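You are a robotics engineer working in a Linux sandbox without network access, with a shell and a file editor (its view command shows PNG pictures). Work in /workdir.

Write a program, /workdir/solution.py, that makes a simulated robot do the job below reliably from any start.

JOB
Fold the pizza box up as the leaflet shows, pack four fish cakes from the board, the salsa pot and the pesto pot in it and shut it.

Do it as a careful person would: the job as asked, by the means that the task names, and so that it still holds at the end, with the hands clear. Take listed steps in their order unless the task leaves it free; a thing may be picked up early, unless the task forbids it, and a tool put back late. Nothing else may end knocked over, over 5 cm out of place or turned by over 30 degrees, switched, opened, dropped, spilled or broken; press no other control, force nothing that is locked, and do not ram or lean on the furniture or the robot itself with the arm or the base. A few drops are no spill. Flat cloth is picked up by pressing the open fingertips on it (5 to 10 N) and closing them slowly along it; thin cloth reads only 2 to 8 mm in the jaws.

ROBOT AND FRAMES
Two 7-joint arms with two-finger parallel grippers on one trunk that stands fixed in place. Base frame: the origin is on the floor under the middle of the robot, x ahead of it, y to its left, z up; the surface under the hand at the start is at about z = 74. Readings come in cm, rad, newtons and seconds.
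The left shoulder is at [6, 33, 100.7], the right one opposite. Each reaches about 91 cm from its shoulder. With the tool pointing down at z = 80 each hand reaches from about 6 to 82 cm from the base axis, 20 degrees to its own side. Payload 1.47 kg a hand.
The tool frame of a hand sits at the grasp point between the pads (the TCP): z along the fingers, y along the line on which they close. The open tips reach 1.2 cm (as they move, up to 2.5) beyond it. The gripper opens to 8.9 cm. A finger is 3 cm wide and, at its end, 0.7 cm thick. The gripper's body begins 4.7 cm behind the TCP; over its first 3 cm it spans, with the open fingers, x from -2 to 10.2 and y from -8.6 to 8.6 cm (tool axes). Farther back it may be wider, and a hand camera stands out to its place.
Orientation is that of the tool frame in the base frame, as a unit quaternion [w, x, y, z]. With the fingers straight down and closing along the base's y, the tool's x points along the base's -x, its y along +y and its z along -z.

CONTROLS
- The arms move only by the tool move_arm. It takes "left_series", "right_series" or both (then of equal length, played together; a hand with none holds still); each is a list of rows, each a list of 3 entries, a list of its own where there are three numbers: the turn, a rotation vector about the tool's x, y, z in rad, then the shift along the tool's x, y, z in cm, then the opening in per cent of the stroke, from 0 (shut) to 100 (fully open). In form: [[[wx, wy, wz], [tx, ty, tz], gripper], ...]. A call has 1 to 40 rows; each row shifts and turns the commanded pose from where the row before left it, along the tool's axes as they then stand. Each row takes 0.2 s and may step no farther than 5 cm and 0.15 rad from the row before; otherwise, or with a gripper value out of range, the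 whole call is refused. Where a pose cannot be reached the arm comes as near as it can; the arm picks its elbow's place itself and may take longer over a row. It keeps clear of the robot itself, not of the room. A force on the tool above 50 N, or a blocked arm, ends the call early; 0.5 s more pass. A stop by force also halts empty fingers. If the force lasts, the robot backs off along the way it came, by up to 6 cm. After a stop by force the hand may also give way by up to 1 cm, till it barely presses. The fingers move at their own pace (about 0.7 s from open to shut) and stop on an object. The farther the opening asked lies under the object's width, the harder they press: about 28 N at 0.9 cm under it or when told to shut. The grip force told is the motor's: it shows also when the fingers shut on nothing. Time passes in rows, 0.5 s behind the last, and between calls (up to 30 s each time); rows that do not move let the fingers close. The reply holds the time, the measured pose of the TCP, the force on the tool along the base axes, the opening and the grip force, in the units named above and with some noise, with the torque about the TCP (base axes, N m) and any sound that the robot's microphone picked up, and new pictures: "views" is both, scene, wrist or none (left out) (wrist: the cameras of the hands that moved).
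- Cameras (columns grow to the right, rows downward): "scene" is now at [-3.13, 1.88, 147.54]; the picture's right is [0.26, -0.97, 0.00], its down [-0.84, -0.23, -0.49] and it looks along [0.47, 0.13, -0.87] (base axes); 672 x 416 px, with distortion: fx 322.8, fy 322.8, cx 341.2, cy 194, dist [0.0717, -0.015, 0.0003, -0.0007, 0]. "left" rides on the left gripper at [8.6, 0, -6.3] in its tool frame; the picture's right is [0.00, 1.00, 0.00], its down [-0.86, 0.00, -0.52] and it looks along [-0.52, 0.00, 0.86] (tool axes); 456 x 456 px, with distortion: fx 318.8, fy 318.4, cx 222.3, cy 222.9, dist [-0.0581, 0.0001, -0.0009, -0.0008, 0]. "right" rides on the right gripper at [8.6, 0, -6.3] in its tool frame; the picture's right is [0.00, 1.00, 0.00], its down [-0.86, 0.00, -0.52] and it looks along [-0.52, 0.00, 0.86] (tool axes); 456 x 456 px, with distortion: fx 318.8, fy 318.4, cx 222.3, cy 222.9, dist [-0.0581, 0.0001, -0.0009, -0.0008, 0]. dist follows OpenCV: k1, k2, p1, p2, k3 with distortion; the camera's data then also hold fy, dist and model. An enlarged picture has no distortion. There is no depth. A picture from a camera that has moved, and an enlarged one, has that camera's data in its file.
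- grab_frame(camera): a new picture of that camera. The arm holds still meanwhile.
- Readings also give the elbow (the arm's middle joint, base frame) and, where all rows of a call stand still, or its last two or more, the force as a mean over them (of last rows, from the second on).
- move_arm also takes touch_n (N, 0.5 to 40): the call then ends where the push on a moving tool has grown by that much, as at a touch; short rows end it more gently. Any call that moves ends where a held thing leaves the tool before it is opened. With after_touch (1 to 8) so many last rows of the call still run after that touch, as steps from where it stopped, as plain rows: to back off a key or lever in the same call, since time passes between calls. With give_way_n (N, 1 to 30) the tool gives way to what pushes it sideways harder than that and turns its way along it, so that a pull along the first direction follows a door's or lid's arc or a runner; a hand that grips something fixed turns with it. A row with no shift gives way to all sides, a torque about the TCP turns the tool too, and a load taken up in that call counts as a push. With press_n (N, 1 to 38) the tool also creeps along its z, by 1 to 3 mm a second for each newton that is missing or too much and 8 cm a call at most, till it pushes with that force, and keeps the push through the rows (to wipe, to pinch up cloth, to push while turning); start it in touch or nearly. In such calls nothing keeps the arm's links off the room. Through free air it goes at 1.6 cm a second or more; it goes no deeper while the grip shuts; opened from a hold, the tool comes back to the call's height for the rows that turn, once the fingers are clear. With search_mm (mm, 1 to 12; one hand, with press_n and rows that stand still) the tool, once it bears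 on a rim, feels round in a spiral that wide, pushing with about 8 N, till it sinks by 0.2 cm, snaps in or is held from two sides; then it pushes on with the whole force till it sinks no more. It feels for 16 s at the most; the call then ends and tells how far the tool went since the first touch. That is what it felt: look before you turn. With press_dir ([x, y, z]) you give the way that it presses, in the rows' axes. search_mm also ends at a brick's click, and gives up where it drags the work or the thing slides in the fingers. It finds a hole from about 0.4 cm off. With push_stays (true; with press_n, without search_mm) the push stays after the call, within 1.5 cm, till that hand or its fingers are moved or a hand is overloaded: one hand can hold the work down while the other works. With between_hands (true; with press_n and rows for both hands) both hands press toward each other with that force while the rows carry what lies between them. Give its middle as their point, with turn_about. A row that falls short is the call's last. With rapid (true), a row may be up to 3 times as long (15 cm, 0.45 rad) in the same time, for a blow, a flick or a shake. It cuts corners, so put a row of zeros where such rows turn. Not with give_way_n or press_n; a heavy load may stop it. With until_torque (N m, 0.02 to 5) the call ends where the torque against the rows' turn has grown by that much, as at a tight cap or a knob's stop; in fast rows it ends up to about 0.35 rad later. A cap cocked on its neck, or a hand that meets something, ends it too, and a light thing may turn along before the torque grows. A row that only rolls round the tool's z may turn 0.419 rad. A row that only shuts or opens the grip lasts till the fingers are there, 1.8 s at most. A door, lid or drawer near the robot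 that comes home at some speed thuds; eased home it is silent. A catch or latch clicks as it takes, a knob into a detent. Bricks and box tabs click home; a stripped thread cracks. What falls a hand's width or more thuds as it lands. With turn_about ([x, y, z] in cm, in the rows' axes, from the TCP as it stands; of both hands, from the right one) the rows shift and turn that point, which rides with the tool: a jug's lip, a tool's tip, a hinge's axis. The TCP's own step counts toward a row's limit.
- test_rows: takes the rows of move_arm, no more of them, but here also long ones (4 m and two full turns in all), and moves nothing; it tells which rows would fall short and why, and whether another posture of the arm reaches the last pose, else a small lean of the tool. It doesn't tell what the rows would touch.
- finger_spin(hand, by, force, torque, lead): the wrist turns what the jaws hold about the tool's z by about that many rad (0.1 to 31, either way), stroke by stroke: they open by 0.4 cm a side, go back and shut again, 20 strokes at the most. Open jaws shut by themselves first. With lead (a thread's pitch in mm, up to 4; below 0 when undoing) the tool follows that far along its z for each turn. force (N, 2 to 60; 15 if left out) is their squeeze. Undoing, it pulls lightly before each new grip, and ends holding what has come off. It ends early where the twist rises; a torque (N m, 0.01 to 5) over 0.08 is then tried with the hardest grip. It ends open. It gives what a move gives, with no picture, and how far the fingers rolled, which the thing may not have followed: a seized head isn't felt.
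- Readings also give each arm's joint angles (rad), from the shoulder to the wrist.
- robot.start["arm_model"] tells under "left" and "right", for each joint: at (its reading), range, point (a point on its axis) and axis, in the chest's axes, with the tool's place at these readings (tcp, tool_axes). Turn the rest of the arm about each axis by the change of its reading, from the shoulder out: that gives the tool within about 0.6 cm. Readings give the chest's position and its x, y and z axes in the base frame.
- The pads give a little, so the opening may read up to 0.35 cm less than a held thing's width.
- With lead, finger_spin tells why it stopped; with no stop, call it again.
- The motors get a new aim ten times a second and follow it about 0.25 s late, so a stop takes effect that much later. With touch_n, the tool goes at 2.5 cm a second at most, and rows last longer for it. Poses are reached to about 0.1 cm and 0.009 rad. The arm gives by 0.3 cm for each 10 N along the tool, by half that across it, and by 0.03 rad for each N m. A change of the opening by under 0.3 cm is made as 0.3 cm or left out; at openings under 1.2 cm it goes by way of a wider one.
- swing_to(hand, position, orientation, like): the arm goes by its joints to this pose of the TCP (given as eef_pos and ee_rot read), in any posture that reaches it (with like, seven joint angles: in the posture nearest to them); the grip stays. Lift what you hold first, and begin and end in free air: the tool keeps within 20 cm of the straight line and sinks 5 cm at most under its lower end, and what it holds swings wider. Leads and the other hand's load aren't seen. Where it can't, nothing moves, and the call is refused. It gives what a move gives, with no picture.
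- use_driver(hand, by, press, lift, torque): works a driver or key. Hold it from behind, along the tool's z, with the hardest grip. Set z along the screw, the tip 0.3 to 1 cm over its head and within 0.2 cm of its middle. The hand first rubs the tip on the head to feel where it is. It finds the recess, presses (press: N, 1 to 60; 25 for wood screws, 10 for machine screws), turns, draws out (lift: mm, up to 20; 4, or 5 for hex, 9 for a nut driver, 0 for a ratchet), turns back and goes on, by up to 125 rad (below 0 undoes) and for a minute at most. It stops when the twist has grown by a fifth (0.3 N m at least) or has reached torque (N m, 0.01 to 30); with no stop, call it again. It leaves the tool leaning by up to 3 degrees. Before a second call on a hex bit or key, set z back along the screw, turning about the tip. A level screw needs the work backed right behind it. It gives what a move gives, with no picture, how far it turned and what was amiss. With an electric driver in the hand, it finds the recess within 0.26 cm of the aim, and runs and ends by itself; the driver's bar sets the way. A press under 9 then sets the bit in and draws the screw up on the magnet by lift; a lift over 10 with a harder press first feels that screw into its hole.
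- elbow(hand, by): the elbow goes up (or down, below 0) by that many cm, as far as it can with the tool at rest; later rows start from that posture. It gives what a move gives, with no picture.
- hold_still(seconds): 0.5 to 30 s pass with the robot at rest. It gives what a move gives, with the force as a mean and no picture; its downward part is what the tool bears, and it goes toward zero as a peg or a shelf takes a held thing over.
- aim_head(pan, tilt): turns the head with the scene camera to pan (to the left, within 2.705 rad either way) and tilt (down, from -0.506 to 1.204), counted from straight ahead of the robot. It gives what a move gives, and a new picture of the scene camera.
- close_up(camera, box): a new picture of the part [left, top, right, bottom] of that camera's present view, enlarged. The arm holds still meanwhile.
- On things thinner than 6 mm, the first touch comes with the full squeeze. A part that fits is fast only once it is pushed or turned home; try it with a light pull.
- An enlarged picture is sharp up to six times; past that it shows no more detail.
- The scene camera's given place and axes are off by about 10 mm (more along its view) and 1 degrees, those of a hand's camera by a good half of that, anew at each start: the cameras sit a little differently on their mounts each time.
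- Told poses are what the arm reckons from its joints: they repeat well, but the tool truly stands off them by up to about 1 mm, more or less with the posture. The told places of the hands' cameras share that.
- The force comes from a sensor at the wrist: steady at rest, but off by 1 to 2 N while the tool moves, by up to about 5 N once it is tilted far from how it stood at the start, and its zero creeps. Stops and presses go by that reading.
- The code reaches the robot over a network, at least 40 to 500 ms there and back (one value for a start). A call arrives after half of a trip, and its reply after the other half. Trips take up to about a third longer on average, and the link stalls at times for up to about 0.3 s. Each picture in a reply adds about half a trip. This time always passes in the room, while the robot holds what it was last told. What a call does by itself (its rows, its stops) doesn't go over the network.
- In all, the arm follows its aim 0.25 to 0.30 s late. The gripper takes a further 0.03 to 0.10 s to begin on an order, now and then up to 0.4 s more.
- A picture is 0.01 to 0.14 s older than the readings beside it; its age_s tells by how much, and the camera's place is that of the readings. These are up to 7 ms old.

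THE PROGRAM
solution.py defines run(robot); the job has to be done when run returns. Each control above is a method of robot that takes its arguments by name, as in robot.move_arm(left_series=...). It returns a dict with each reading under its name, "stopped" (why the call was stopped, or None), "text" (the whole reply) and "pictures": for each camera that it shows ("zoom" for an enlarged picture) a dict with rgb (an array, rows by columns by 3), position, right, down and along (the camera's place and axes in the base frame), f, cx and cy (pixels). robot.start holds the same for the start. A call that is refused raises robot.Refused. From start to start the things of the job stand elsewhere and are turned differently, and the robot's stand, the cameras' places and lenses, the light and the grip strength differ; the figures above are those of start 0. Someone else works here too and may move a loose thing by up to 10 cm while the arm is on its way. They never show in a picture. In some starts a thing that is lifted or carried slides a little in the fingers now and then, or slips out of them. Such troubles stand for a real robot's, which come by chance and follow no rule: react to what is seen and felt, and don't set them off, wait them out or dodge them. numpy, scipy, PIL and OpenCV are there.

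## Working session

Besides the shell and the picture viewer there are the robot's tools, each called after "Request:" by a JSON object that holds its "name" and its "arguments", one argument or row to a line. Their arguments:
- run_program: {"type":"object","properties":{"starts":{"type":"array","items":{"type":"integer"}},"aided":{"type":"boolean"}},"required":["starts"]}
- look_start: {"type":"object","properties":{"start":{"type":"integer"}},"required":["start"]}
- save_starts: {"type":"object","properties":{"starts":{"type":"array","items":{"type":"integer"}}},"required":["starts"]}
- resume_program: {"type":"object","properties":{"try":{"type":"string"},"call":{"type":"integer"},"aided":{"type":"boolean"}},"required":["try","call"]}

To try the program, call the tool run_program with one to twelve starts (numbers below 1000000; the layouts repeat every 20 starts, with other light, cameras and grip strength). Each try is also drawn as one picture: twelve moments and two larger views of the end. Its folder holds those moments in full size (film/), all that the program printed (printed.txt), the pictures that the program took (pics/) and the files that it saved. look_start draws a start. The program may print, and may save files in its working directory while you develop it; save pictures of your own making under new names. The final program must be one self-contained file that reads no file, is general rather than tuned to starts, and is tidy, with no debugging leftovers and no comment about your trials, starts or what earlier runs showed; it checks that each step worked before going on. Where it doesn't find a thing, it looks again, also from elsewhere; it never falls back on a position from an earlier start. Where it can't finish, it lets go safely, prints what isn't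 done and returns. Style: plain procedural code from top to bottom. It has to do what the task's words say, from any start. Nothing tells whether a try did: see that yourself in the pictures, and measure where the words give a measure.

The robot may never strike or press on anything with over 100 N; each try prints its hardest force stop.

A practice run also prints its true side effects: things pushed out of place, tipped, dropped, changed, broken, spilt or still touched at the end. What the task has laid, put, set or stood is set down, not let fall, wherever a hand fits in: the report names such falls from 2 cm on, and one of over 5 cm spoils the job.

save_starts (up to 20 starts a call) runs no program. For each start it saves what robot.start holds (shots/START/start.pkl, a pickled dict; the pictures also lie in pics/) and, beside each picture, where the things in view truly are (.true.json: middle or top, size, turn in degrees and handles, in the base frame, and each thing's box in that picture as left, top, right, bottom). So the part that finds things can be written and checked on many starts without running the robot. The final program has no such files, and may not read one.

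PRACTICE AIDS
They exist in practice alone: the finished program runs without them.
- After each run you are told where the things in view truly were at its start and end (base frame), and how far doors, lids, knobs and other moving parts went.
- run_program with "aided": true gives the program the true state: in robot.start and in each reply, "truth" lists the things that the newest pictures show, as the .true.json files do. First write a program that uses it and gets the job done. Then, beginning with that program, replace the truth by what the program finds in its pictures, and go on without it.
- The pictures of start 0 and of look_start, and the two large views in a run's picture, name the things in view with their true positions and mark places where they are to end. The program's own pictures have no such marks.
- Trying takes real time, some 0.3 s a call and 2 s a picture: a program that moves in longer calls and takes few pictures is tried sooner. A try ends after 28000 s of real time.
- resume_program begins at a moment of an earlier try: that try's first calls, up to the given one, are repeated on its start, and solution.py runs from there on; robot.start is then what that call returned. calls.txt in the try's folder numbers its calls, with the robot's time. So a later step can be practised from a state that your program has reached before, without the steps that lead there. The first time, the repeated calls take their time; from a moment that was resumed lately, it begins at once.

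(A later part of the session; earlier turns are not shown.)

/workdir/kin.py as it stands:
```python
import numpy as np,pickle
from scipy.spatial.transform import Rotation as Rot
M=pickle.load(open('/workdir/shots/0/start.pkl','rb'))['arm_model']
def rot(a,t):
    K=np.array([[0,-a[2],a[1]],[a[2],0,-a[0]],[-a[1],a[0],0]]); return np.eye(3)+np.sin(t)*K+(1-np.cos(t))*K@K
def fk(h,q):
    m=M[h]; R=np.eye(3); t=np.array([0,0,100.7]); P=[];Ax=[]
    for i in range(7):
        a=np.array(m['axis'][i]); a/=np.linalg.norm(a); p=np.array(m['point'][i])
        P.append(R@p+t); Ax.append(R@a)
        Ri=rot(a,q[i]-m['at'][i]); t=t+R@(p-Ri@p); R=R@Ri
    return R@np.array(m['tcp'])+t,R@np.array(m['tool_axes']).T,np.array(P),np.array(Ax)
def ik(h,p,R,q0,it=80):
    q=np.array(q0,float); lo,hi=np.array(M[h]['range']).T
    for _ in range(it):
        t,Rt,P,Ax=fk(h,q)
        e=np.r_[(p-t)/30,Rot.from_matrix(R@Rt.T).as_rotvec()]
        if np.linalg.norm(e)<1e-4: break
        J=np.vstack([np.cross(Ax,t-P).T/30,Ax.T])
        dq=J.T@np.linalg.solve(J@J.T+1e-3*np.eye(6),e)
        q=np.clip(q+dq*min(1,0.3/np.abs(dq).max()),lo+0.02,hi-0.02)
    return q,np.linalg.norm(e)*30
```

View /workdir/start0/pics/000_scene.png

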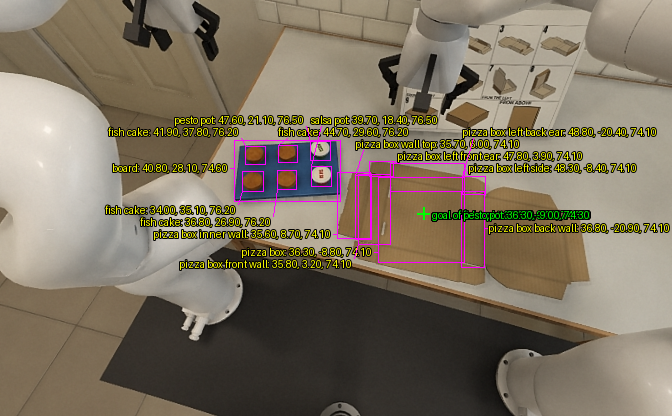

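```bash
cd /workdir; ls pics; ls runs/017_start16 runs/017_start16/film runs/003_start3/pics; cat runs/017_start16/printed.txt | tail -30
```

```text
f.png
lay.png
leaf.png
o.png
sheet0.png
sheet1.png
runs/003_start3/pics:
000_left.json
000_left.png
000_right.json
000_right.png
000_scene.json
000_scene.png
001_scene.json
001_scene.png
002_scene.json
002_scene.png

runs/017_start16:
calls.txt
film
film.png
log.txt
printed.txt
solution.py

runs/017_start16/film:
00_0s.png
01_13s.png
02_29s.png
03_42s.png
04_55s.png
05_67s.png
06_84s.png
07_96s.png
08_108s.png
09_123s.png
10_138s.png
11_148s.png
SHORT 2 left hand out of reach, approached as far as the arm can: row 2 (row 2: the arm is stretched; short by 1.3 cm and 0.035 rad)
box [51.0, -7.8, 74.1] -177.0
5 arc10 tip [-14.09 0.03 0.23] err [-0.16 0.03 -0.03] F [-2.22 -0.71 -0.36] w 8.88 ls=1 rs=11
6 arc20 tip [-13.79 -0.01 0.85] err [-0.34 0.00 -0.11] F [-6.28 -0.99 -0.80] w 8.88 ls=1 rs=19
7 arc30 tip [-13.40 -0.01 1.49] err [-0.38 0.01 -0.17] F [-5.37 -0.53 -2.04] w 8.0 ls=1 rs=27
8 arc40 tip [-13.02 -0.00 1.98] err [-0.44 0.02 -0.23] F [-8.06 -0.77 -1.43] w 7.08 ls=1 rs=34
9 arc50 tip [-12.50 0.00 2.49] err [-0.42 0.02 -0.10] F [-9.27 -1.10 0.67] w 6.2 ls=1 rs=42
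10 arc60 tip [-11.88 0.08 2.81] err [-0.42 0.11 -0.01] F [-9.11 -0.87 2.59] w 5.2 ls=1 rs=52
11 arc70 tip [-10.95 0.14 3.00] err [-0.26 0.16 -0.01] F [-6.00 0.25 0.87] w 4.12 ls=1 rs=64
12 arc80 tip [-10.03 0.10 3.02] err [-0.18 0.11 0.00] F [-4.85 0.18 0.77] w 4.08 ls=1 rs=75
13 free tip [-15.49 0.05 3.51] err [0.02 0.05 0.10] F [-0.26 0.03 -0.31] w 8.88 ls=1 rs=37
box [51.6, -7.9, 74.1] -176.0
top 100: 65(-2.9,-2.1) 77(-3.7,-3.0) 90(-4.1,-2.2) 97(-4.3,-0.5) back 82(-3.1,4.3) 66(-5.7,10.7) 40(-10.8,10.1) 19(-9.7,5.4)
top 125: 75(-5.3,7.7) 88(-3.3,-0.6) 103(-4.1,1.4) 118(-3.3,2.9) back 98(-2.4,0.1) 82(-2.2,4.3) 65(-3.4,6.6) 44(-6.1,7.0) 24(-3.1,3.0)
top 150: 93(-2.7,0.6) 109(-2.8,3.8) 126(-2.3,4.1) 139(-4.4,9.5) back 122(-1.9,1.8) 99(-1.4,1.2) 83(-1.4,3.9) 65(-1.6,3.4) 47(-1.5,2.7)
top 175: 120(-0.7,5.3) 135(-2.6,5.5) 146(-8.0,16.5) 161(-7.9,22.0) back 149(-0.5,3.8) 126(-2.2,0.2) 108(-0.7,1.1) 88(-0.4,-0.2) 88(-0.2,-0.2)
88.0
53 wait tip [-13.07 -0.02 2.74] err [0.01 -0.02 0.08] F [-0.10 0.10 0.02] w 0.0 ls=1 rbe=-37 rfe=-37 rs=88
```

View /workdir/pics/leaf.png

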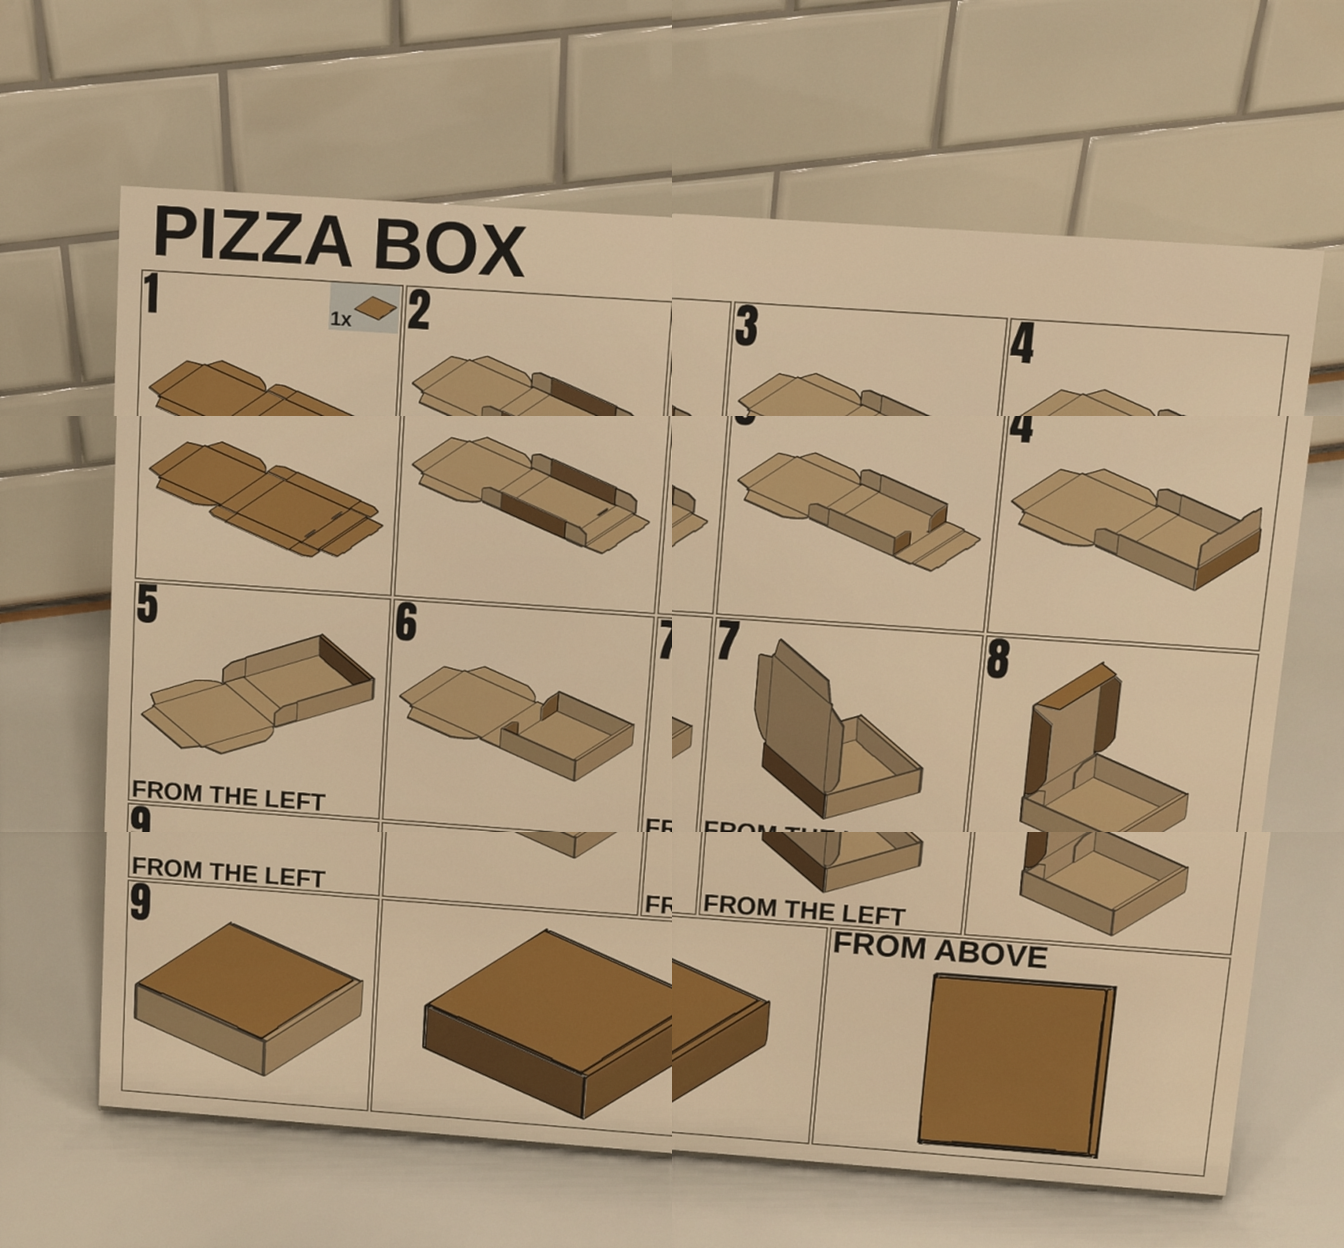

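View /workdir/runs/017_start16/film/11_148s.png

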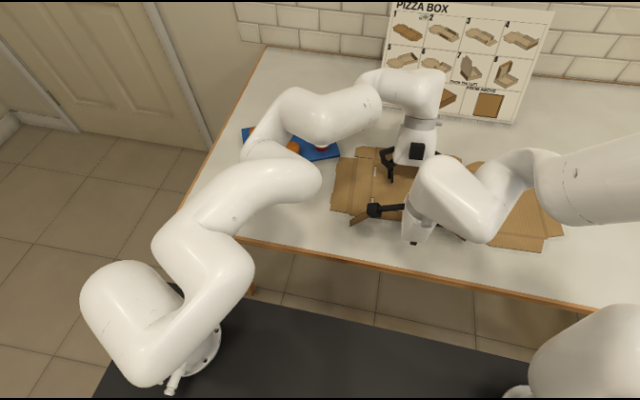

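View /workdir/pics/lay.png

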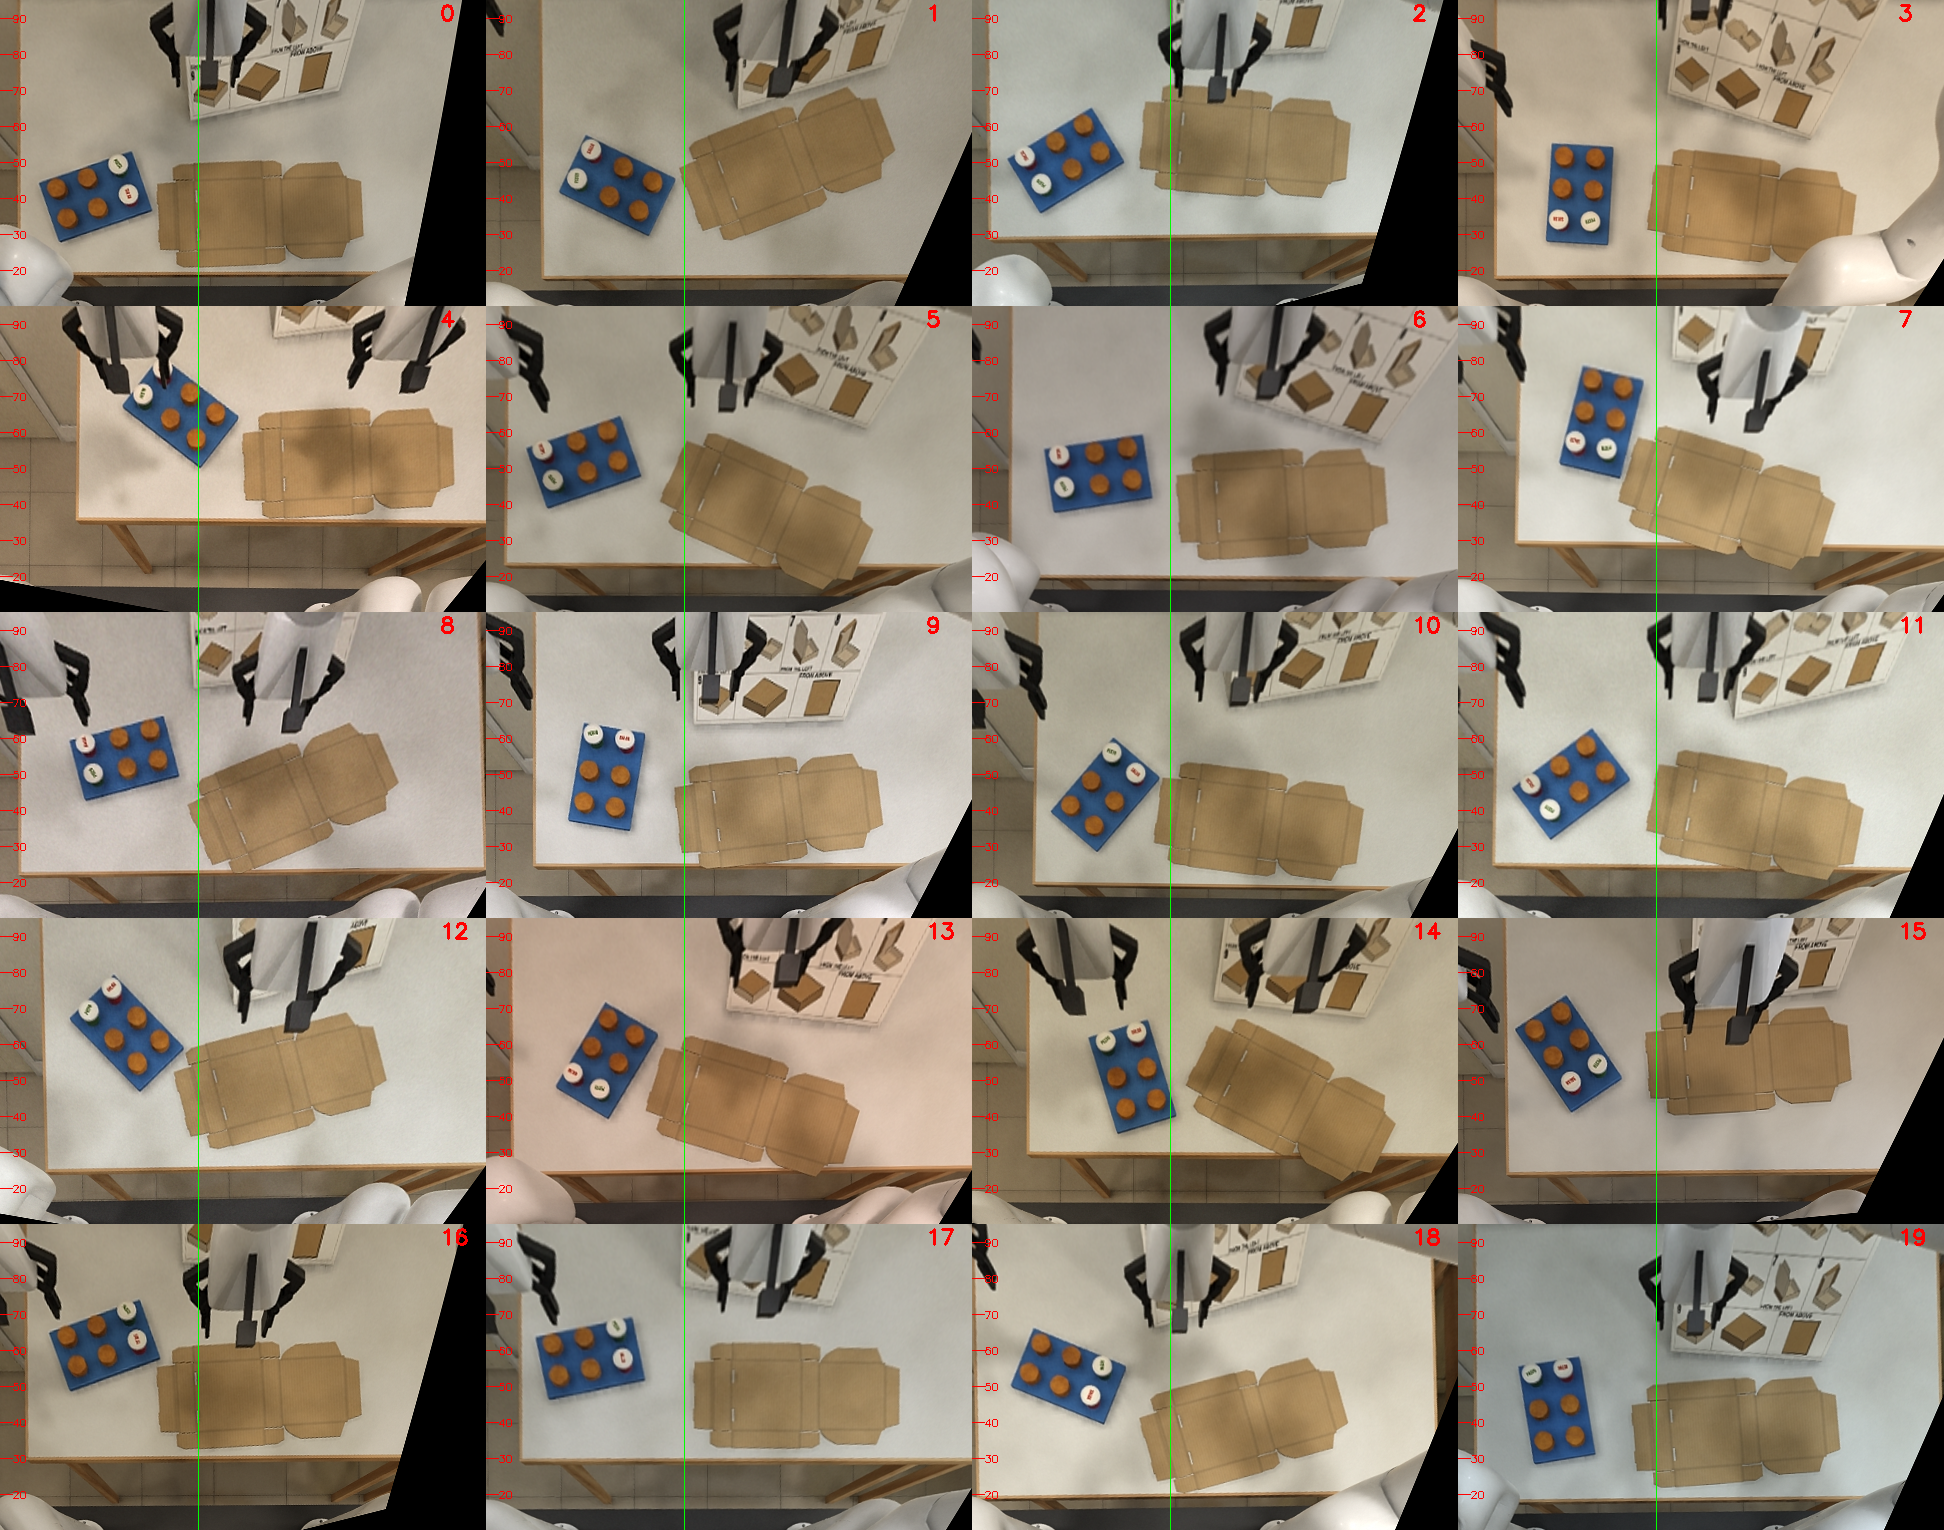

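```bash
cd /workdir; for r in 015 016; do echo == $r; sed -n '/^def run/,$p' runs/${r}_start16/solution.py; tail -25 runs/${r}_start16/printed.txt; done; python3 -c "
from kin import *
print(M['left']['range']); print(M['right']['range'])
for h in M:
  if h in('left','right'):
    t,R,P,A=fk(h,np.zeros(7)); print(h,t.round(1)); print(P.round(1)); print(A.round(2))
"; tail -32 runs/017_start16/log.txt
```

```text
== 015
def run(robot):
    init(robot); S['pic']=robot.start['pictures']['scene']
    setbox((47.1,-7.7),3)
    T=(0,0,1.2)
    RL=ry(25)@rz(180)@DOWN
    RR=ry(-3)@rx(15)@rz(-90)@DOWN
    swing('right',fing((-15,-5,25),RR,8.89,-1)[:2],[0.5,-0.1,0,1.8,0,1.2,-1.0])
    swing('left',tcp((6,5,20),RL,T),[0.8,-0.1,0,1.8,0,1.2,0.8])
    move(right=[fing((-15.0,0,8),RR,8.89,-1)],left=[(*tcp((1.5,0,10),RL,T),100)])
    move(left=[(*tcp((1.5,0,1.1),RL,T),100)])
    hold('left',32); still('right',4); truebox()
    P=lambda x,z,w=8.89,R=RR:(*tcp((x,0,z),R,(-1.5,-w/2,depth(w))),pct(w))
    off=lambda:(-1.5,)+ftip('right',-1)[1:]
    move(right=[P(-15.2,3),P(-15.2,0.8)])
    move(right=[P(-15.2,-1)],step=0.1,touch_n=2)
    z0=tipL('right',off())[2]
    for att in range(4):
        e=boxL()[0]-14.5
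        move(right=[P(e-0.5,1)]+[P(e-0.5,z0-0.03)]*3)
        x=e+1.1
        move(right=[P(x,z0-0.03)]*3,step=0.2); rep('edge','right',off())
        move(right=[P(x+4.85-np.sqrt(4.85**2-h*h),z0+h) for h in np.arange(0.3,1.6,0.3)]+[P(x+0.24,z0+1.5)]*2); rep('lift','right',off())
        if F('right')[0]<-4: break
        move(right=[P(e-0.7,z0+1.5)])
    e=e+4.85
    def arc(a):
        t=np.radians(a); return P(e-4.85*np.cos(t)+np.interp(a,[0,20,40,90],[1.1,1.1,0.8,0.3]),z0+4.85*np.sin(t)*np.interp(a,[0,20,70],[1,1,0.7]),np.interp(a,[30,80],[8.89,4]))
    for a in (30,40,50,60,70,80):
        move(right=[arc(a-5),arc(a),arc(a),arc(a)]); rep('arc%d'%a,'right',off())
    move(right=[P(-15.5,3.4,8.89)]*3,step=0.5); rep('free','right',off())
    move(right=[P(-15.5,7)])
    R2=ry(-15)@rz(-90)@DOWN
    truebox()
    move(right=[fing((-16.5,0,7),R2,0,0)]*3)
    def push(a,r=4.0):
        t=np.radians(a); return fing((-9.65-r*np.cos(t)-0.15*np.sin(t)-0.6,0,0.15+r*np.sin(t)-0.15*np.cos(t)-(0.3 if a>90 else 0.6)),R2,0,0)
    TC=(0,0,2.44)
    move(right=[fing((-16,0,2.0),R2,0,0)])
    for top in (100,120,140,160):
        o='top %d:'%top
        for a in range(top-40,top+1,10):
            move(right=[push(a)]*3,step=0.5); o+=' %.0f(%.1f,%.1f)'%(ang('right side'),F('right')[0],F('right')[2])
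        o+=' back'
        for a in range(top-15,top-61,-15):
            move(right=[push(a)]*3,step=0.5); o+=' %.0f(%.1f,%.1f)'%(ang('right side'),F('right')[0],F('right')[2])
        print(o)
    move(right=[push(70)]*3,step=0.5); print(ang('right side'))
    call('hold_still',seconds=10); rep('wait','right',TC)
box [47.3, -7.8, 74.1] -177.0
10 edge tip [-14.04 -0.09 0.04] err [-0.69 -0.05 -0.12] F [-10.80 -1.55 4.24] w 8.93 
11 lift tip [-13.11 -0.05 1.57] err [-0.05 -0.06 -0.01] F [0.21 -0.00 -0.08] w 8.88 
14 edge tip [-13.80 -0.01 0.07] err [-0.83 0.01 -0.10] F [-12.45 -0.15 4.56] w 8.93 
15 lift tip [-13.60 -0.03 1.20] err [-0.89 -0.02 -0.46] F [-11.03 -0.54 -2.61] w 8.93 rs=14
16 arc30 tip [-12.44 0.02 2.32] err [-0.03 0.02 -0.04] F [-2.95 -0.27 -0.40] w 8.88 rs=4
17 arc40 tip [-12.11 0.02 2.77] err [-0.06 0.01 -0.04] F [-0.05 -0.07 -0.15] w 7.88 rs=4
18 arc50 tip [-11.56 0.02 3.09] err [-0.01 0.01 -0.02] F [0.03 -0.00 -0.18] w 6.88 rs=4
19 arc60 tip [-11.04 0.04 3.23] err [-0.07 0.03 -0.04] F [0.08 0.14 -0.21] w 5.95 rs=4
20 arc70 tip [-10.40 0.03 3.23] err [-0.11 0.02 -0.04] F [-0.03 0.10 -0.34] w 4.95 rs=4
21 arc80 tip [-9.66 0.01 3.41] err [-0.04 0.01 -0.01] F [-0.10 -0.02 -0.20] w 4.05 rs=4
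22 free tip [-15.54 0.02 3.41] err [-0.04 0.02 0.01] F [-0.02 0.02 -0.36] w 8.88 rs=4
box [48.0, -8.0, 74.1] -177.0
top 100: 4(-0.3,-0.4) 4(-0.4,-0.3) 4(-0.3,-0.4) 4(-0.5,-0.4) 4(-0.3,-0.3) back 4(-0.4,-0.3) 4(-0.4,-0.3) 4(-0.3,-0.3) 4(-0.4,-0.4)
top 120: 4(-0.4,-0.4) 4(-0.3,-0.4) 4(-0.3,-0.3) 4(-0.4,-0.4) 4(-0.4,-0.3) back 4(-0.4,-0.3) 4(-0.3,-0.3) 4(-0.4,-0.3) 4(-0.3,-0.2)
top 140: 4(-0.2,-0.3) 4(-0.4,-0.3) 4(-0.4,-0.3) 4(-0.4,-0.3) 4(-0.5,-0.3) back 4(-0.4,-0.3) 4(-0.3,-0.3) 4(-0.5,-0.2) 4(-0.4,-0.2)
top 160: 4(-0.5,-0.4) 4(-0.4,-0.2) 4(-0.4,-0.0) 4(-0.5,-0.3) 4(-0.6,-0.3) back 4(-0.5,-0.3) 4(-0.5,-0.3) 4(-0.5,-0.2) 4(-0.5,-0.1)
4.5
63 wait tip [-11.72 0.04 3.32] err [0.04 0.04 0.06] F [-0.34 0.15 -0.18] w 0.0 rs=4
== 016
def run(robot):
    init(robot); S['pic']=robot.start['pictures']['scene']
    setbox((47.1,-7.7),3)
    T=(0,0,1.2)
    RL=ry(25)@rz(180)@DOWN
    RR=ry(-3)@rx(15)@rz(-90)@DOWN
    swing('right',fing((-15,-5,25),RR,8.89,-1)[:2],[0.5,-0.1,0,1.8,0,1.2,-1.0])
    swing('left',tcp((6,5,20),RL,T),[0.8,-0.1,0,1.8,0,1.2,0.8])
    move(right=[fing((-15.0,0,8),RR,8.89,-1)],left=[(*tcp((1.5,0,10),RL,T),100)])
    move(left=[(*tcp((1.5,0,1.1),RL,T),100)])
    hold('left',32); still('right',4); truebox()
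    P=lambda x,z,w=8.89,R=RR:(*tcp((x,0,z),R,(-1.5,-w/2,depth(w))),pct(w))
    off=lambda:(-1.5,)+ftip('right',-1)[1:]
    move(right=[P(-15.2,3),P(-15.2,0.8)])
    move(right=[P(-15.2,-1)],step=0.1,touch_n=2)
    z0=tipL('right',off())[2]
    for att in range(5):
        e=boxL()[0]-14.5
        move(right=[P(e-0.5,1)]+[P(e-0.5,z0-0.03)]*2)
        def arc(a):
            t=np.radians(a); return P(e+4.85-4.85*np.cos(t)+np.interp(a,[0,10,25,45,70],[1.1,1.6,1.6,1.0,0.5]),z0+np.interp(a,[0,12,30,45,70],[-0.03,1.0,2.0,2.5,3.0]),np.interp(a,[30,70],[8.89,5]))
        move(right=[P(e+0.2,z0-0.03),P(e+0.6,z0-0.03),arc(0),arc(0)]+[arc(a) for a in (4,8,12,16,20,25,30,35,40,45,50,55,60,65,70,70,70)]); rep('lift','right',off())
        if F('right')[0]<-2.5: break
        move(right=[P(e-0.7,3)])
    else: return
    move(right=[P(-15.5,3.4,8.89)]*3,step=0.5); rep('free','right',off())
    move(right=[P(-15.5,7)])
    R2=ry(-15)@rz(-90)@DOWN
    truebox()
    move(right=[fing((-16.5,0,7),R2,0,0)]*3)
    def push(a,r=4.0):
        t=np.radians(a); return fing((-9.65-r*np.cos(t)-0.15*np.sin(t)-0.6,0,0.15+r*np.sin(t)-0.15*np.cos(t)-(0.3 if a>90 else 0.6)),R2,0,0)
    TC=(0,0,2.44)
    move(right=[fing((-16,0,2.0),R2,0,0)])
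    for top in (100,120,140,160):
        o='top %d:'%top
        for a in range(top-40,top+1,10):
            move(right=[push(a)]*3,step=0.5); o+=' %.0f(%.1f,%.1f)'%(ang('right side'),F('right')[0],F('right')[2])
        o+=' back'
        for a in range(top-15,top-61,-15):
            move(right=[push(a)]*3,step=0.5); o+=' %.0f(%.1f,%.1f)'%(ang('right side'),F('right')[0],F('right')[2])
        print(o)
    move(right=[push(70)]*3,step=0.5); print(ang('right side'))
    call('hold_still',seconds=10); rep('wait','right',TC)
box [47.3, -7.8, 74.1] -177.0
10 lift tip [-10.76 -0.09 3.02] err [-0.06 -0.09 -0.06] F [0.08 0.02 -0.09] w 4.95 
STOP 13 stopped in row 17 (left hand): the force on the tool passed its limit at 50 N (the readings are from after the stop); the commanded pose is now the measured one
13 lift tip [-11.82 0.01 2.09] err [0.00 0.00 0.00] F [0.08 -0.30 -0.20] w 5.95 rs=8
16 lift tip [-9.90 -0.04 2.84] err [-0.52 -0.01 -0.29] F [-5.94 -1.17 -2.81] w 5.08 bw=1 ls=2 rs=32
17 free tip [-15.52 0.00 3.37] err [-0.05 0.01 -0.01] F [0.15 0.01 -0.14] w 8.85 ls=1 rs=11
box [50.9, -7.8, 74.1] -177.0
top 100: 11(-0.5,-0.4) 11(-0.2,-0.3) 11(-0.5,-0.3) 11(-0.4,-0.4) 11(-0.3,-0.3) back 11(-0.3,-0.3) 11(-0.4,-0.3) 11(-0.3,-0.4) 11(-0.4,-0.3)
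top 120: 11(-0.3,-0.4) 11(-0.4,-0.4) 11(-0.4,-0.4) 11(-0.3,-0.4) 11(-0.3,-0.4) back 11(-0.3,-0.3) 11(-0.3,-0.3) 11(-0.3,-0.3) 11(-0.2,-0.2)
top 140: 11(-0.4,-0.3) 11(-0.4,-0.2) 11(-0.3,-0.3) 11(-0.3,-0.2) 11(-0.2,-0.3) back 11(-0.4,-0.3) 11(-0.4,-0.2) 11(-0.5,-0.2) 11(-0.4,-0.2)
top 160: 11(-0.4,-0.2) 11(-0.4,-0.3) 11(-0.4,-0.3) 11(-0.3,-0.2) 11(-0.3,-0.2) back 11(-0.4,-0.3) 11(-0.5,-0.2) 11(-0.5,-0.3) 11(-0.4,-0.2)
10.9
58 wait tip [-11.79 0.04 3.30] err [-0.01 0.04 0.04] F [-0.43 0.09 -0.27] w 0.0 ls=1 rs=11
[[-3.05433, 3.05433], [-2.02458, 2.05949], [-3.05433, 3.05433], [-0.05236, 3.15905], [-3.05433, 3.05433], [-1.65806, 3.10669], [-3.05433, 3.05433]]
[[-3.05433, 3.05433], [-2.02458, 2.05949], [-3.05433, 3.05433], [-0.05236, 3.15905], [-3.05433, 3.05433], [-1.65806, 3.10669], [-3.05433, 3.05433]]
left [ -4.1  33.  188.9]
[[  6.   33.  100.7]
 [  6.   33.  100.7]
 [  6.   33.  130. ]
 [ 11.2  33.  130. ]
 [  3.5  33.  164.3]
 [  3.5  33.  164.3]
 [ -4.1  33.  174. ]]
[[ 0.  0. -1.]
 [-0.  1.  0.]
 [ 0. -0. -1.]
 [-0.  1. -0.]
 [-0. -0. -1.]
 [-0.  1. -0.]
 [-0. -0. -1.]]
right [ -4.1 -33.  188.9]
[[  6.  -33.  100.7]
 [  6.  -33.  100.7]
 [  6.  -33.  130. ]
 [ 11.3 -33.  130. ]
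 [  3.5 -33.  164.3]
 [  3.5 -33.  164.3]
 [ -4.1 -33.  174. ]]
[[ 0.  0.  1.]
 [-0.  1.  0.]
 [ 0.  0.  1.]
 [ 0.  1. -0.]
 [ 0.  0.  1.]
 [-0.  1. -0.]
 [ 0.  0.  1.]]
right joints allow a turn about the tool's z of: [3.665, -2.967]
chest position: [-0.02, 0.01, 100.71]
chest axes: [[1.0, 0.0, 0.0002], [0.0, 1.0, -0.0001], [-0.0002, 0.0001, 1.0]]
head pan, tilt: [0.215, 0.955]
stops so far: 1, the hardest at 50 N
ls=1 rbe=-37 rfe=-37 rs=88
# 53 hold_still {'seconds': 10}
time: 148.4
left_eef_pos: [54.81, -7.7, 75.81]
left_ee_rot: [0.013, 0.972, 0.026, -0.231]
left_contact_force: [5.6, -0.1, 20.1]
left_mean force: [5.83, -0.13, 20.04]
left_still pressing with: 25
left_ft_torque: [0.27, -0.3, -0.18]
left_grip_width: 9.12
left_finger_force: 3.3
left_joint angles: [0.524, 1.361, 0.246, 0.478, 0.056, 1.674, 0.668]
left_elbow: [31.09, 16.99, 101.8]
right_eef_pos: [38.14, -8.63, 79.15]
right_ee_rot: [0.058, 0.685, 0.723, 0.061]
right_contact_force: [-0.1, 0.1, 0.1]
right_mean force: [-0.1, 0.09, 0.02]
right_ft_torque: [-0.01, -0.02, 0.0]
right_grip_width: 0.0
right_finger_force: 18.4
right_joint angles: [-0.356, 0.129, 0.983, 2.585, -0.538, 0.391, -0.522]
right_elbow: [13.7, -31.2, 129.41]
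chest position: [-0.02, 0.01, 100.71]
chest axes: [[1.0, 0.0, 0.0002], [0.0, 1.0, -0.0001], [-0.0002, 0.0001, 1.0]]
head pan, tilt: [0.215, 0.955]
stops so far: 1, the hardest at 50 N
ls=1 rbe=-37 rfe=-37 rs=88
```

```bash
mkdir -p /workdir/src; cd /workdir/src
cat > core.py <<'EOF'
import cv2
import numpy as np
from scipy.optimize import least_squares
from scipy.spatial.transform import Rotation

HANDS = ('left', 'right')
STROKE = 8.89                       # the jaws' full opening
SHOULDER = {'left': (6.0, 33.0), 'right': (6.0, -33.0)}
OWN = {'left': 1, 'right': -1}      # the side (in y) on which each arm stands

# The box frame has its origin on the table under the middle of the box's floor,
# Y toward the front wall (the robot's left) and X toward the far side wall.
HALF = 9.65                         # middle of the floor to the creases round it
WALL = 4.85                         # height of a wall
CARD = 0.3

now = {}                            # the robot, its last reply, the commanded poses, the box frame


class Trouble(Exception):
    """A step did not work, and trying again has not helped."""


# ---------------------------------------------------------------- frames and poses

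def vec(*values):
    return np.array(values, float)


def turn(axis, degrees):
    return Rotation.from_euler(axis, degrees, degrees=True).as_matrix()


def cos(degrees):
    return np.cos(np.radians(degrees))


def sin(degrees):
    return np.sin(np.radians(degrees))


def wrap(degrees, period=360):
    return (degrees + period / 2) % period - period / 2


def set_box(x, y, yaw):
    now['box'] = vec(x, y, yaw)


def to_world(points, box=None):
    x, y, yaw = now['box'] if box is None else box
    return np.asarray(points, float) @ turn('z', yaw).T + vec(x, y, now['table'])


def to_box(points, box=None):
    x, y, yaw = now['box'] if box is None else box
    return (np.asarray(points, float) - vec(x, y, now['table'])) @ turn('z', yaw)


def tool(camera, lean_x=0, lean_y=0):
    """Fingers down, the hand camera toward the bearing `camera`, the wrist leaning toward +X and +Y."""
    return turn('y', lean_x) @ turn('x', -lean_y) @ turn('z', camera) @ np.diag([1.0, -1.0, -1.0])


def tip_depth(width):
    """How far the fingertips stand beyond the TCP at this opening."""
    return 1.2 + 5.5 * (np.sqrt(1 - (width / 11 - 0.16) ** 2) - 0.7615)


def tip_offset(axes, width, finger):
    """Tool coordinates of the lowest point of the pad that lies toward `finger` (None: between the pads)."""
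    side = 0 if finger is None else np.sign(axes[:, 1] @ np.asarray(finger, float))
    return vec(0, side * width / 2, tip_depth(width))


def at(point, axes, width=0.0, finger=None, box=None):
    """The waypoint that puts the end of a pad at `point`; all given in the box frame."""
    world_axes = turn('z', (now['box'] if box is None else box)[2]) @ axes
    return to_world(point, box) - world_axes @ tip_offset(axes, width, finger), world_axes, width


def measured(hand):
    w, x, y, z = now['reply'][hand + '_ee_rot']
    return np.array(now['reply'][hand + '_eef_pos'], float), Rotation.from_quat([x, y, z, w]).as_matrix()


def opening(hand):
    return now['reply'][hand + '_grip_width']


def tip(hand, finger=None):
    """Where the end of a pad is, in the box frame."""
    position, axes = measured(hand)
    in_box = turn('z', -now['box'][2]) @ axes
    return to_box(position + axes @ tip_offset(in_box, min(opening(hand), STROKE), finger))


def force(hand):
    """The force on a hand, along the box's axes."""
    reply = now['reply']
    return turn('z', -now['box'][2]) @ np.array(reply.get(hand + '_mean force', reply[hand + '_contact_force']))


def shifted(hand, by, width=None):
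    """The commanded pose of a hand, shifted along the box's axes."""
    position, axes, held = now[hand]
    return position + turn('z', now['box'][2]) @ np.asarray(by, float), axes, held if width is None else width


# ---------------------------------------------------------------- moving the arms

def call(control, **arguments):
    reply = getattr(now['robot'], control)(**arguments)
    if 'left_eef_pos' in reply:
        now['reply'] = reply
    return reply


def take_measured(hand):
    now[hand] = (*measured(hand), now[hand][2])


def rows_through(start, waypoints, step, swing):
    rows = []
    position, axes, width = start
    for new_position, new_axes, new_width in waypoints:
        rotation = Rotation.from_matrix(axes.T @ new_axes).as_rotvec()
        shift = new_position - position
        count = int(np.ceil(max(1, np.linalg.norm(shift) / step, np.linalg.norm(rotation) / swing) - 1e-6))
        for i in range(count):
            row_axes = axes @ Rotation.from_rotvec(rotation * i / count).as_matrix()
            grip = (width + (new_width - width) * (i + 1) / count) / STROKE * 100
            rows.append([(rotation / count).tolist(), (row_axes.T @ shift / count).tolist(),
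                         float(np.clip(grip, 0, 100))])
        position, axes, width = new_position, new_axes, new_width
    return rows


def move(ways, step=4.0, swing=0.14, settle=0, **options):
    """Takes each hand in `ways` through its waypoints. True if the whole way was gone."""
    rows = {hand: rows_through(now[hand], way, step, swing) for hand, way in ways.items()}
    count = max(len(series) for series in rows.values()) + settle
    for hand, series in rows.items():
        series += [[[0, 0, 0], [0, 0, 0], series[-1][2]]] * (count - len(series))
        now[hand] = ways[hand][-1]
    whole = True
    for first in range(0, count, 40):
        reply = call('move_arm', **{hand + '_series': series[first:first + 40] for hand, series in rows.items()},
                     **options)
        if reply['stopped'] or 'short by' in reply['text']:
            whole = False
            break
    if not whole or 'press_n' in options:
        for hand in ways:
            take_measured(hand)
    return whole


def press(hand, newtons, direction=(0, 0, -1), way=None, **options):
    """Pushes along a direction of the box frame with a set force while the hand goes through `way`."""
    in_tool = now[hand][1].T @ turn('z', now['box'][2]) @ np.asarray(direction, float)
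    return move({hand: way or [now[hand]] * 2}, press_n=newtons, press_dir=in_tool.tolist(), **options)


def swing_to(hand, waypoint):
    """Goes by the joints to a pose in free air, in the posture with the elbow up."""
    position, axes, width = waypoint
    bearing = np.degrees(np.arctan2(position[1] - SHOULDER[hand][1], position[0] - SHOULDER[hand][0]))
    roll = wrap(np.degrees(np.arctan2(axes[1, 0], axes[0, 0])) - bearing)
    like = [-OWN[hand] * np.radians(bearing), 0.2, 0.0, 1.6, 0.0, 1.3, OWN[hand] * np.radians(roll)]
    x, y, z, w = Rotation.from_matrix(axes).as_quat().tolist()
    call('swing_to', hand=hand, position=position.tolist(), orientation=[w, x, y, z], like=like)
    take_measured(hand)


def begin(robot):
    now.update(robot=robot, reply=robot.start, table=74.0, box=vec(0, 0, 0))
    for hand in HANDS:
        now[hand] = (*measured(hand), min(opening(hand), STROKE))

EOF
cat > dev.py <<'EOF'

# ---------------------------------------------------------------- DEV
LOG = open('log.txt', 'w')
DEV = {'n': 0, 'T': {}}
EDGE = [19,18,29,18,35,23,19,28,22,24,19,24,25,25,29,24,29,30,19,18]
XY0 = [(36.3,-8.8),(47.9,-19.7),(55.9,-12.5),(39.4,-18.3),(50.4,-31),(42.5,-14.2),(39.8,-21),(44.4,-9.7),(42.4,-19),(39.4,-19.6),(38.4,-14.8),(39.9,-17.7),(47.1,-17.2),(44.5,-9.5),(47.9,-25.5),(55.7,-19.2),(47.1,-7.7),(47.4,-23.1),(37.5,-16.4),(38.3,-14.1)]
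def fm(v, d=1): return '[' + ' '.join('%.*f' % (d, x) for x in np.ravel(v)) + ']'
def note(r):
    for t in r.get('truth') or []: DEV['T'][t['name'].replace('pizza box ', '')] = t
    if r.get('truth'): DEV['truth'] = r['truth']
def angles():
    return ' '.join('%s=%.0f' % (''.join(w[0] for w in t['name'].split()[2:]), t['now']) for t in sorted(DEV.get('truth', []), key=lambda t: t['name']) if 'now' in t and abs(t['now']) > 1.5)
_call = call
def call(control, **k):
    r = _call(control, **k); DEV['n'] += 1; note(r)
    print('#', DEV['n'], control, {a: b for a, b in k.items() if 'series' not in a}, {a: len(b) for a, b in k.items() if 'series' in a}, file=LOG); print(r['text'], angles(), sep='\n', file=LOG, flush=True)
    for l in r['text'].split('\n'):
        if 'short by' in l or 'sound' in l or ('stopped' in l and 'touch_n' not in k): print('  !', DEV['n'], l[:170])
    return r
def rep(tag, hand=None, finger=None):
    s = '%d t%.0f %s' % (DEV['n'], now['reply']['time'], tag)
    if hand: s += ' tip%s F%s w%.1f' % (fm(tip(hand, finger), 2), fm(force(hand)), opening(hand))
    t = DEV['T'].get('pizza box')
    if t: s += ' box%s' % fm([*to_box(t['centre'])[:2], wrap(t['yaw'] - 180 - now['box'][2])]) + (' tilt%.0f' % t['tilt'] if t.get('tilt', 0) > 1 else '')
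    print(s, angles())
def true_box():
    t = DEV['T']['pizza box']; set_box(*t['centre'][:2], wrap(t['yaw'] - 180))
def true_board():
    t = DEV['T']['board']; a, b = t['size'][0] / 2, t['size'][1] / 2
    return (vec((a, b, 0), (-a, b, 0), (-a, -b, 0), (a, -b, 0)) @ turn('z', t['yaw']).T + vec(*t['centre']))[:, :2]
def true_edge():
    return EDGE[int(np.argmin(np.linalg.norm(np.array(XY0) - now['box'][:2], axis=1)))]
def dev_begin(robot):
    begin(robot); note(robot.start)
    if 'pizza box' in DEV['T']: true_box()
def shot(point, size=16):
    pic = call('grab_frame', camera='scene')['pictures']['scene']
    d = to_world(point) - pic['position']; z = d @ pic['along']
    u = pic['cx'] + pic['f'] * (d @ pic['right']) / z; v = pic['cy'] + pic['f'] * (d @ pic['down']) / z; s = pic['f'] * size / z
    call('close_up', camera='scene', box=[int(max(0, u - s * 1.6)), int(max(0, v - s)), int(min(672, u + s * 1.6)), int(min(416, v + s))])
EOF
cat > fold.py <<'EOF'

# ---------------------------------------------------------------- folding

OUTLINE = vec((9.3, 20.2), (9.7, 15.3), (14.4, 15.3), (14.5, -14.8), (13.2, -30.5), (7.6, -36.8),
              (-7.6, -36.8), (-13.2, -30.5), (-14.5, -14.8), (-14.4, 15.3), (-9.7, 15.3), (-9.3, 20.2))


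def other(hand):
    return 'left' if hand == 'right' else 'right'


def facing(hand, lean_x=0, lean=0):
    """Jaws across the box, the wrist leaning toward the arm's own side and the camera on the upper side."""
    return tool(-90 * OWN[hand], lean_x, lean * OWN[hand])


def gap_to(polygon, points):
    contour = np.asarray(polygon, np.float32)
    return min(-cv2.pointPolygonTest(contour, (float(p[0]), float(p[1])), True) for p in points)


def work_place(board, table_edge):
    """Square to the robot, near the table's edge, with room for a finger between the blank and the board."""
    x = max(table_edge + 15, min(37, now['box'][0]))
    rim = np.concatenate([np.linspace(a, b, 12) for a, b in zip(OUTLINE, np.roll(OUTLINE, 1, 0))])
    needed = np.concatenate([rim, [(-3, 25), (0, 25), (3, 25)]])
    y = -14.0
    while gap_to(board, needed + (x, y)) < 2 or gap_to(OUTLINE + (x, y), board) < 2:
        y -= 0.5
    return vec(x, y, 0)


def drag_blank(goal):
    """Slides the flat blank to `goal` under the fingertips of both hands."""
    spots = {'left': vec(0, 5, 0), 'right': vec(0, -19, 0)}
    axes = {hand: facing(hand, lean=20) for hand in HANDS}

    def pose(hand, height, box=None):
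        return at(spots[hand] + vec(0, 0, height), axes[hand], 0, box=box)

    for hand in HANDS:
        swing_to(hand, pose(hand, 18))
    move({hand: [pose(hand, 2.0)] for hand in HANDS})
    move({hand: [pose(hand, 0.3)] for hand in HANDS}, step=0.6, settle=2)
    rep('down', 'left'); rep('down', 'right')
    start = now['box']
    away = start + np.append(turn('z', start[2])[:2, 1] * -1.5, 0)
    count = int(max(np.linalg.norm((goal - away)[:2]) / 1.2, abs(goal[2] - away[2]) / 3)) + 1
    stations = [start, away] + [away + (goal - away) * (i + 1) / count for i in range(count)]
    move({hand: [pose(hand, 0.3, box) for box in stations] for hand in HANDS}, settle=2)
    set_box(*goal)
    rep('dragged', 'left'); rep('dragged', 'right')
    move({hand: [pose(hand, 8)] for hand in HANDS})


def hold_floor(hand, x, y, newtons):
    """Holds the box down with shut fingers on its floor until that hand is moved again."""
    axes = facing(hand, lean=28)
    move({hand: [at((x, y, 9), axes), at((x, y, 1.3), axes)]})
    press(hand, newtons, push_stays=True)


def fold_side(side):
    """Folds the far (+1) or the near (-1) side wall well past upright, so that it springs back to nearly so."""
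    hand = 'right' if side > 0 else 'left'
    out = vec(side, 0, 0)
    hold_floor(other(hand), -3 * side, 0, 28)
    rep('held', other(hand))

    def pose(x, z, tilt, width=STROKE):
        return at((side * x, 0, z), facing(hand, side * tilt, 0), width, out)

    edge = HALF + WALL
    move({hand: [pose(edge + 1, 9, 3), pose(edge + 1, 1, 3)]})
    move({hand: [pose(edge + 1, 0, 3)]}, step=0.5, settle=2)
    rep('table', hand, out)
    press(hand, 14, -out)
    rep('edge', hand, out)
    x = side * tip(hand, out)[0]
    z = tip(hand, out)[2]
    press(hand, 14, -out, [shifted(hand, (0, 0, h)) for h in np.arange(0.25, 2.6, 0.25)], settle=2)
    rep('lift', hand, out)
    hinge = x - WALL

    def arc(angle, radius, width=3.0):
        return pose(hinge + radius * cos(angle) + 0.15 * sin(angle), 0.15 + radius * sin(angle) - 0.15 * cos(angle), 3, width)

    move({hand: [arc(a, r, w) for a, r, w in ((40, 4.3, 8), (50, 3.9, 7), (62, 3.6, 6), (76, 3.5, 5), (90, 3.5, 4))]}, settle=2)
    rep('90', hand, out)
    move({hand: [arc(a, r) for a, r in ((105, 3.6), (120, 3.8), (133, 3.9), (143, 3.9), (150, 3.9))]}, settle=2)
    rep('over', hand, out)
    move({hand: [arc(a, 3.8, w) for a, w in ((130, 3), (110, 4), (90, 5), (60, 7))] + [pose(hinge + 3, 9, 3, 7)]})
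    rep('free', hand, out)

EOF
cat > main.py <<'EOF'
def run(robot):
    dev_begin(robot)
    goal = work_place(true_board(), true_edge())
    print('from', fm(now['box']), 'to', fm(goal))
    drag_blank(goal)
    rep('up'); true_box()
    fold_side(1)
    move({'left': [shifted('left', (0, 0, 9))]}); true_box()
    fold_side(-1)
EOF
cat > ../build.sh <<'EOF'
cd /workdir/src; cat core.py dev.py $(ls vision.py fold.py lid.py pack.py 2>/dev/null) ${1:-main.py} > ../solution.py; python3 -m py_compile ../solution.py
EOF
sh ../build.sh
```

```text
(no output)
```

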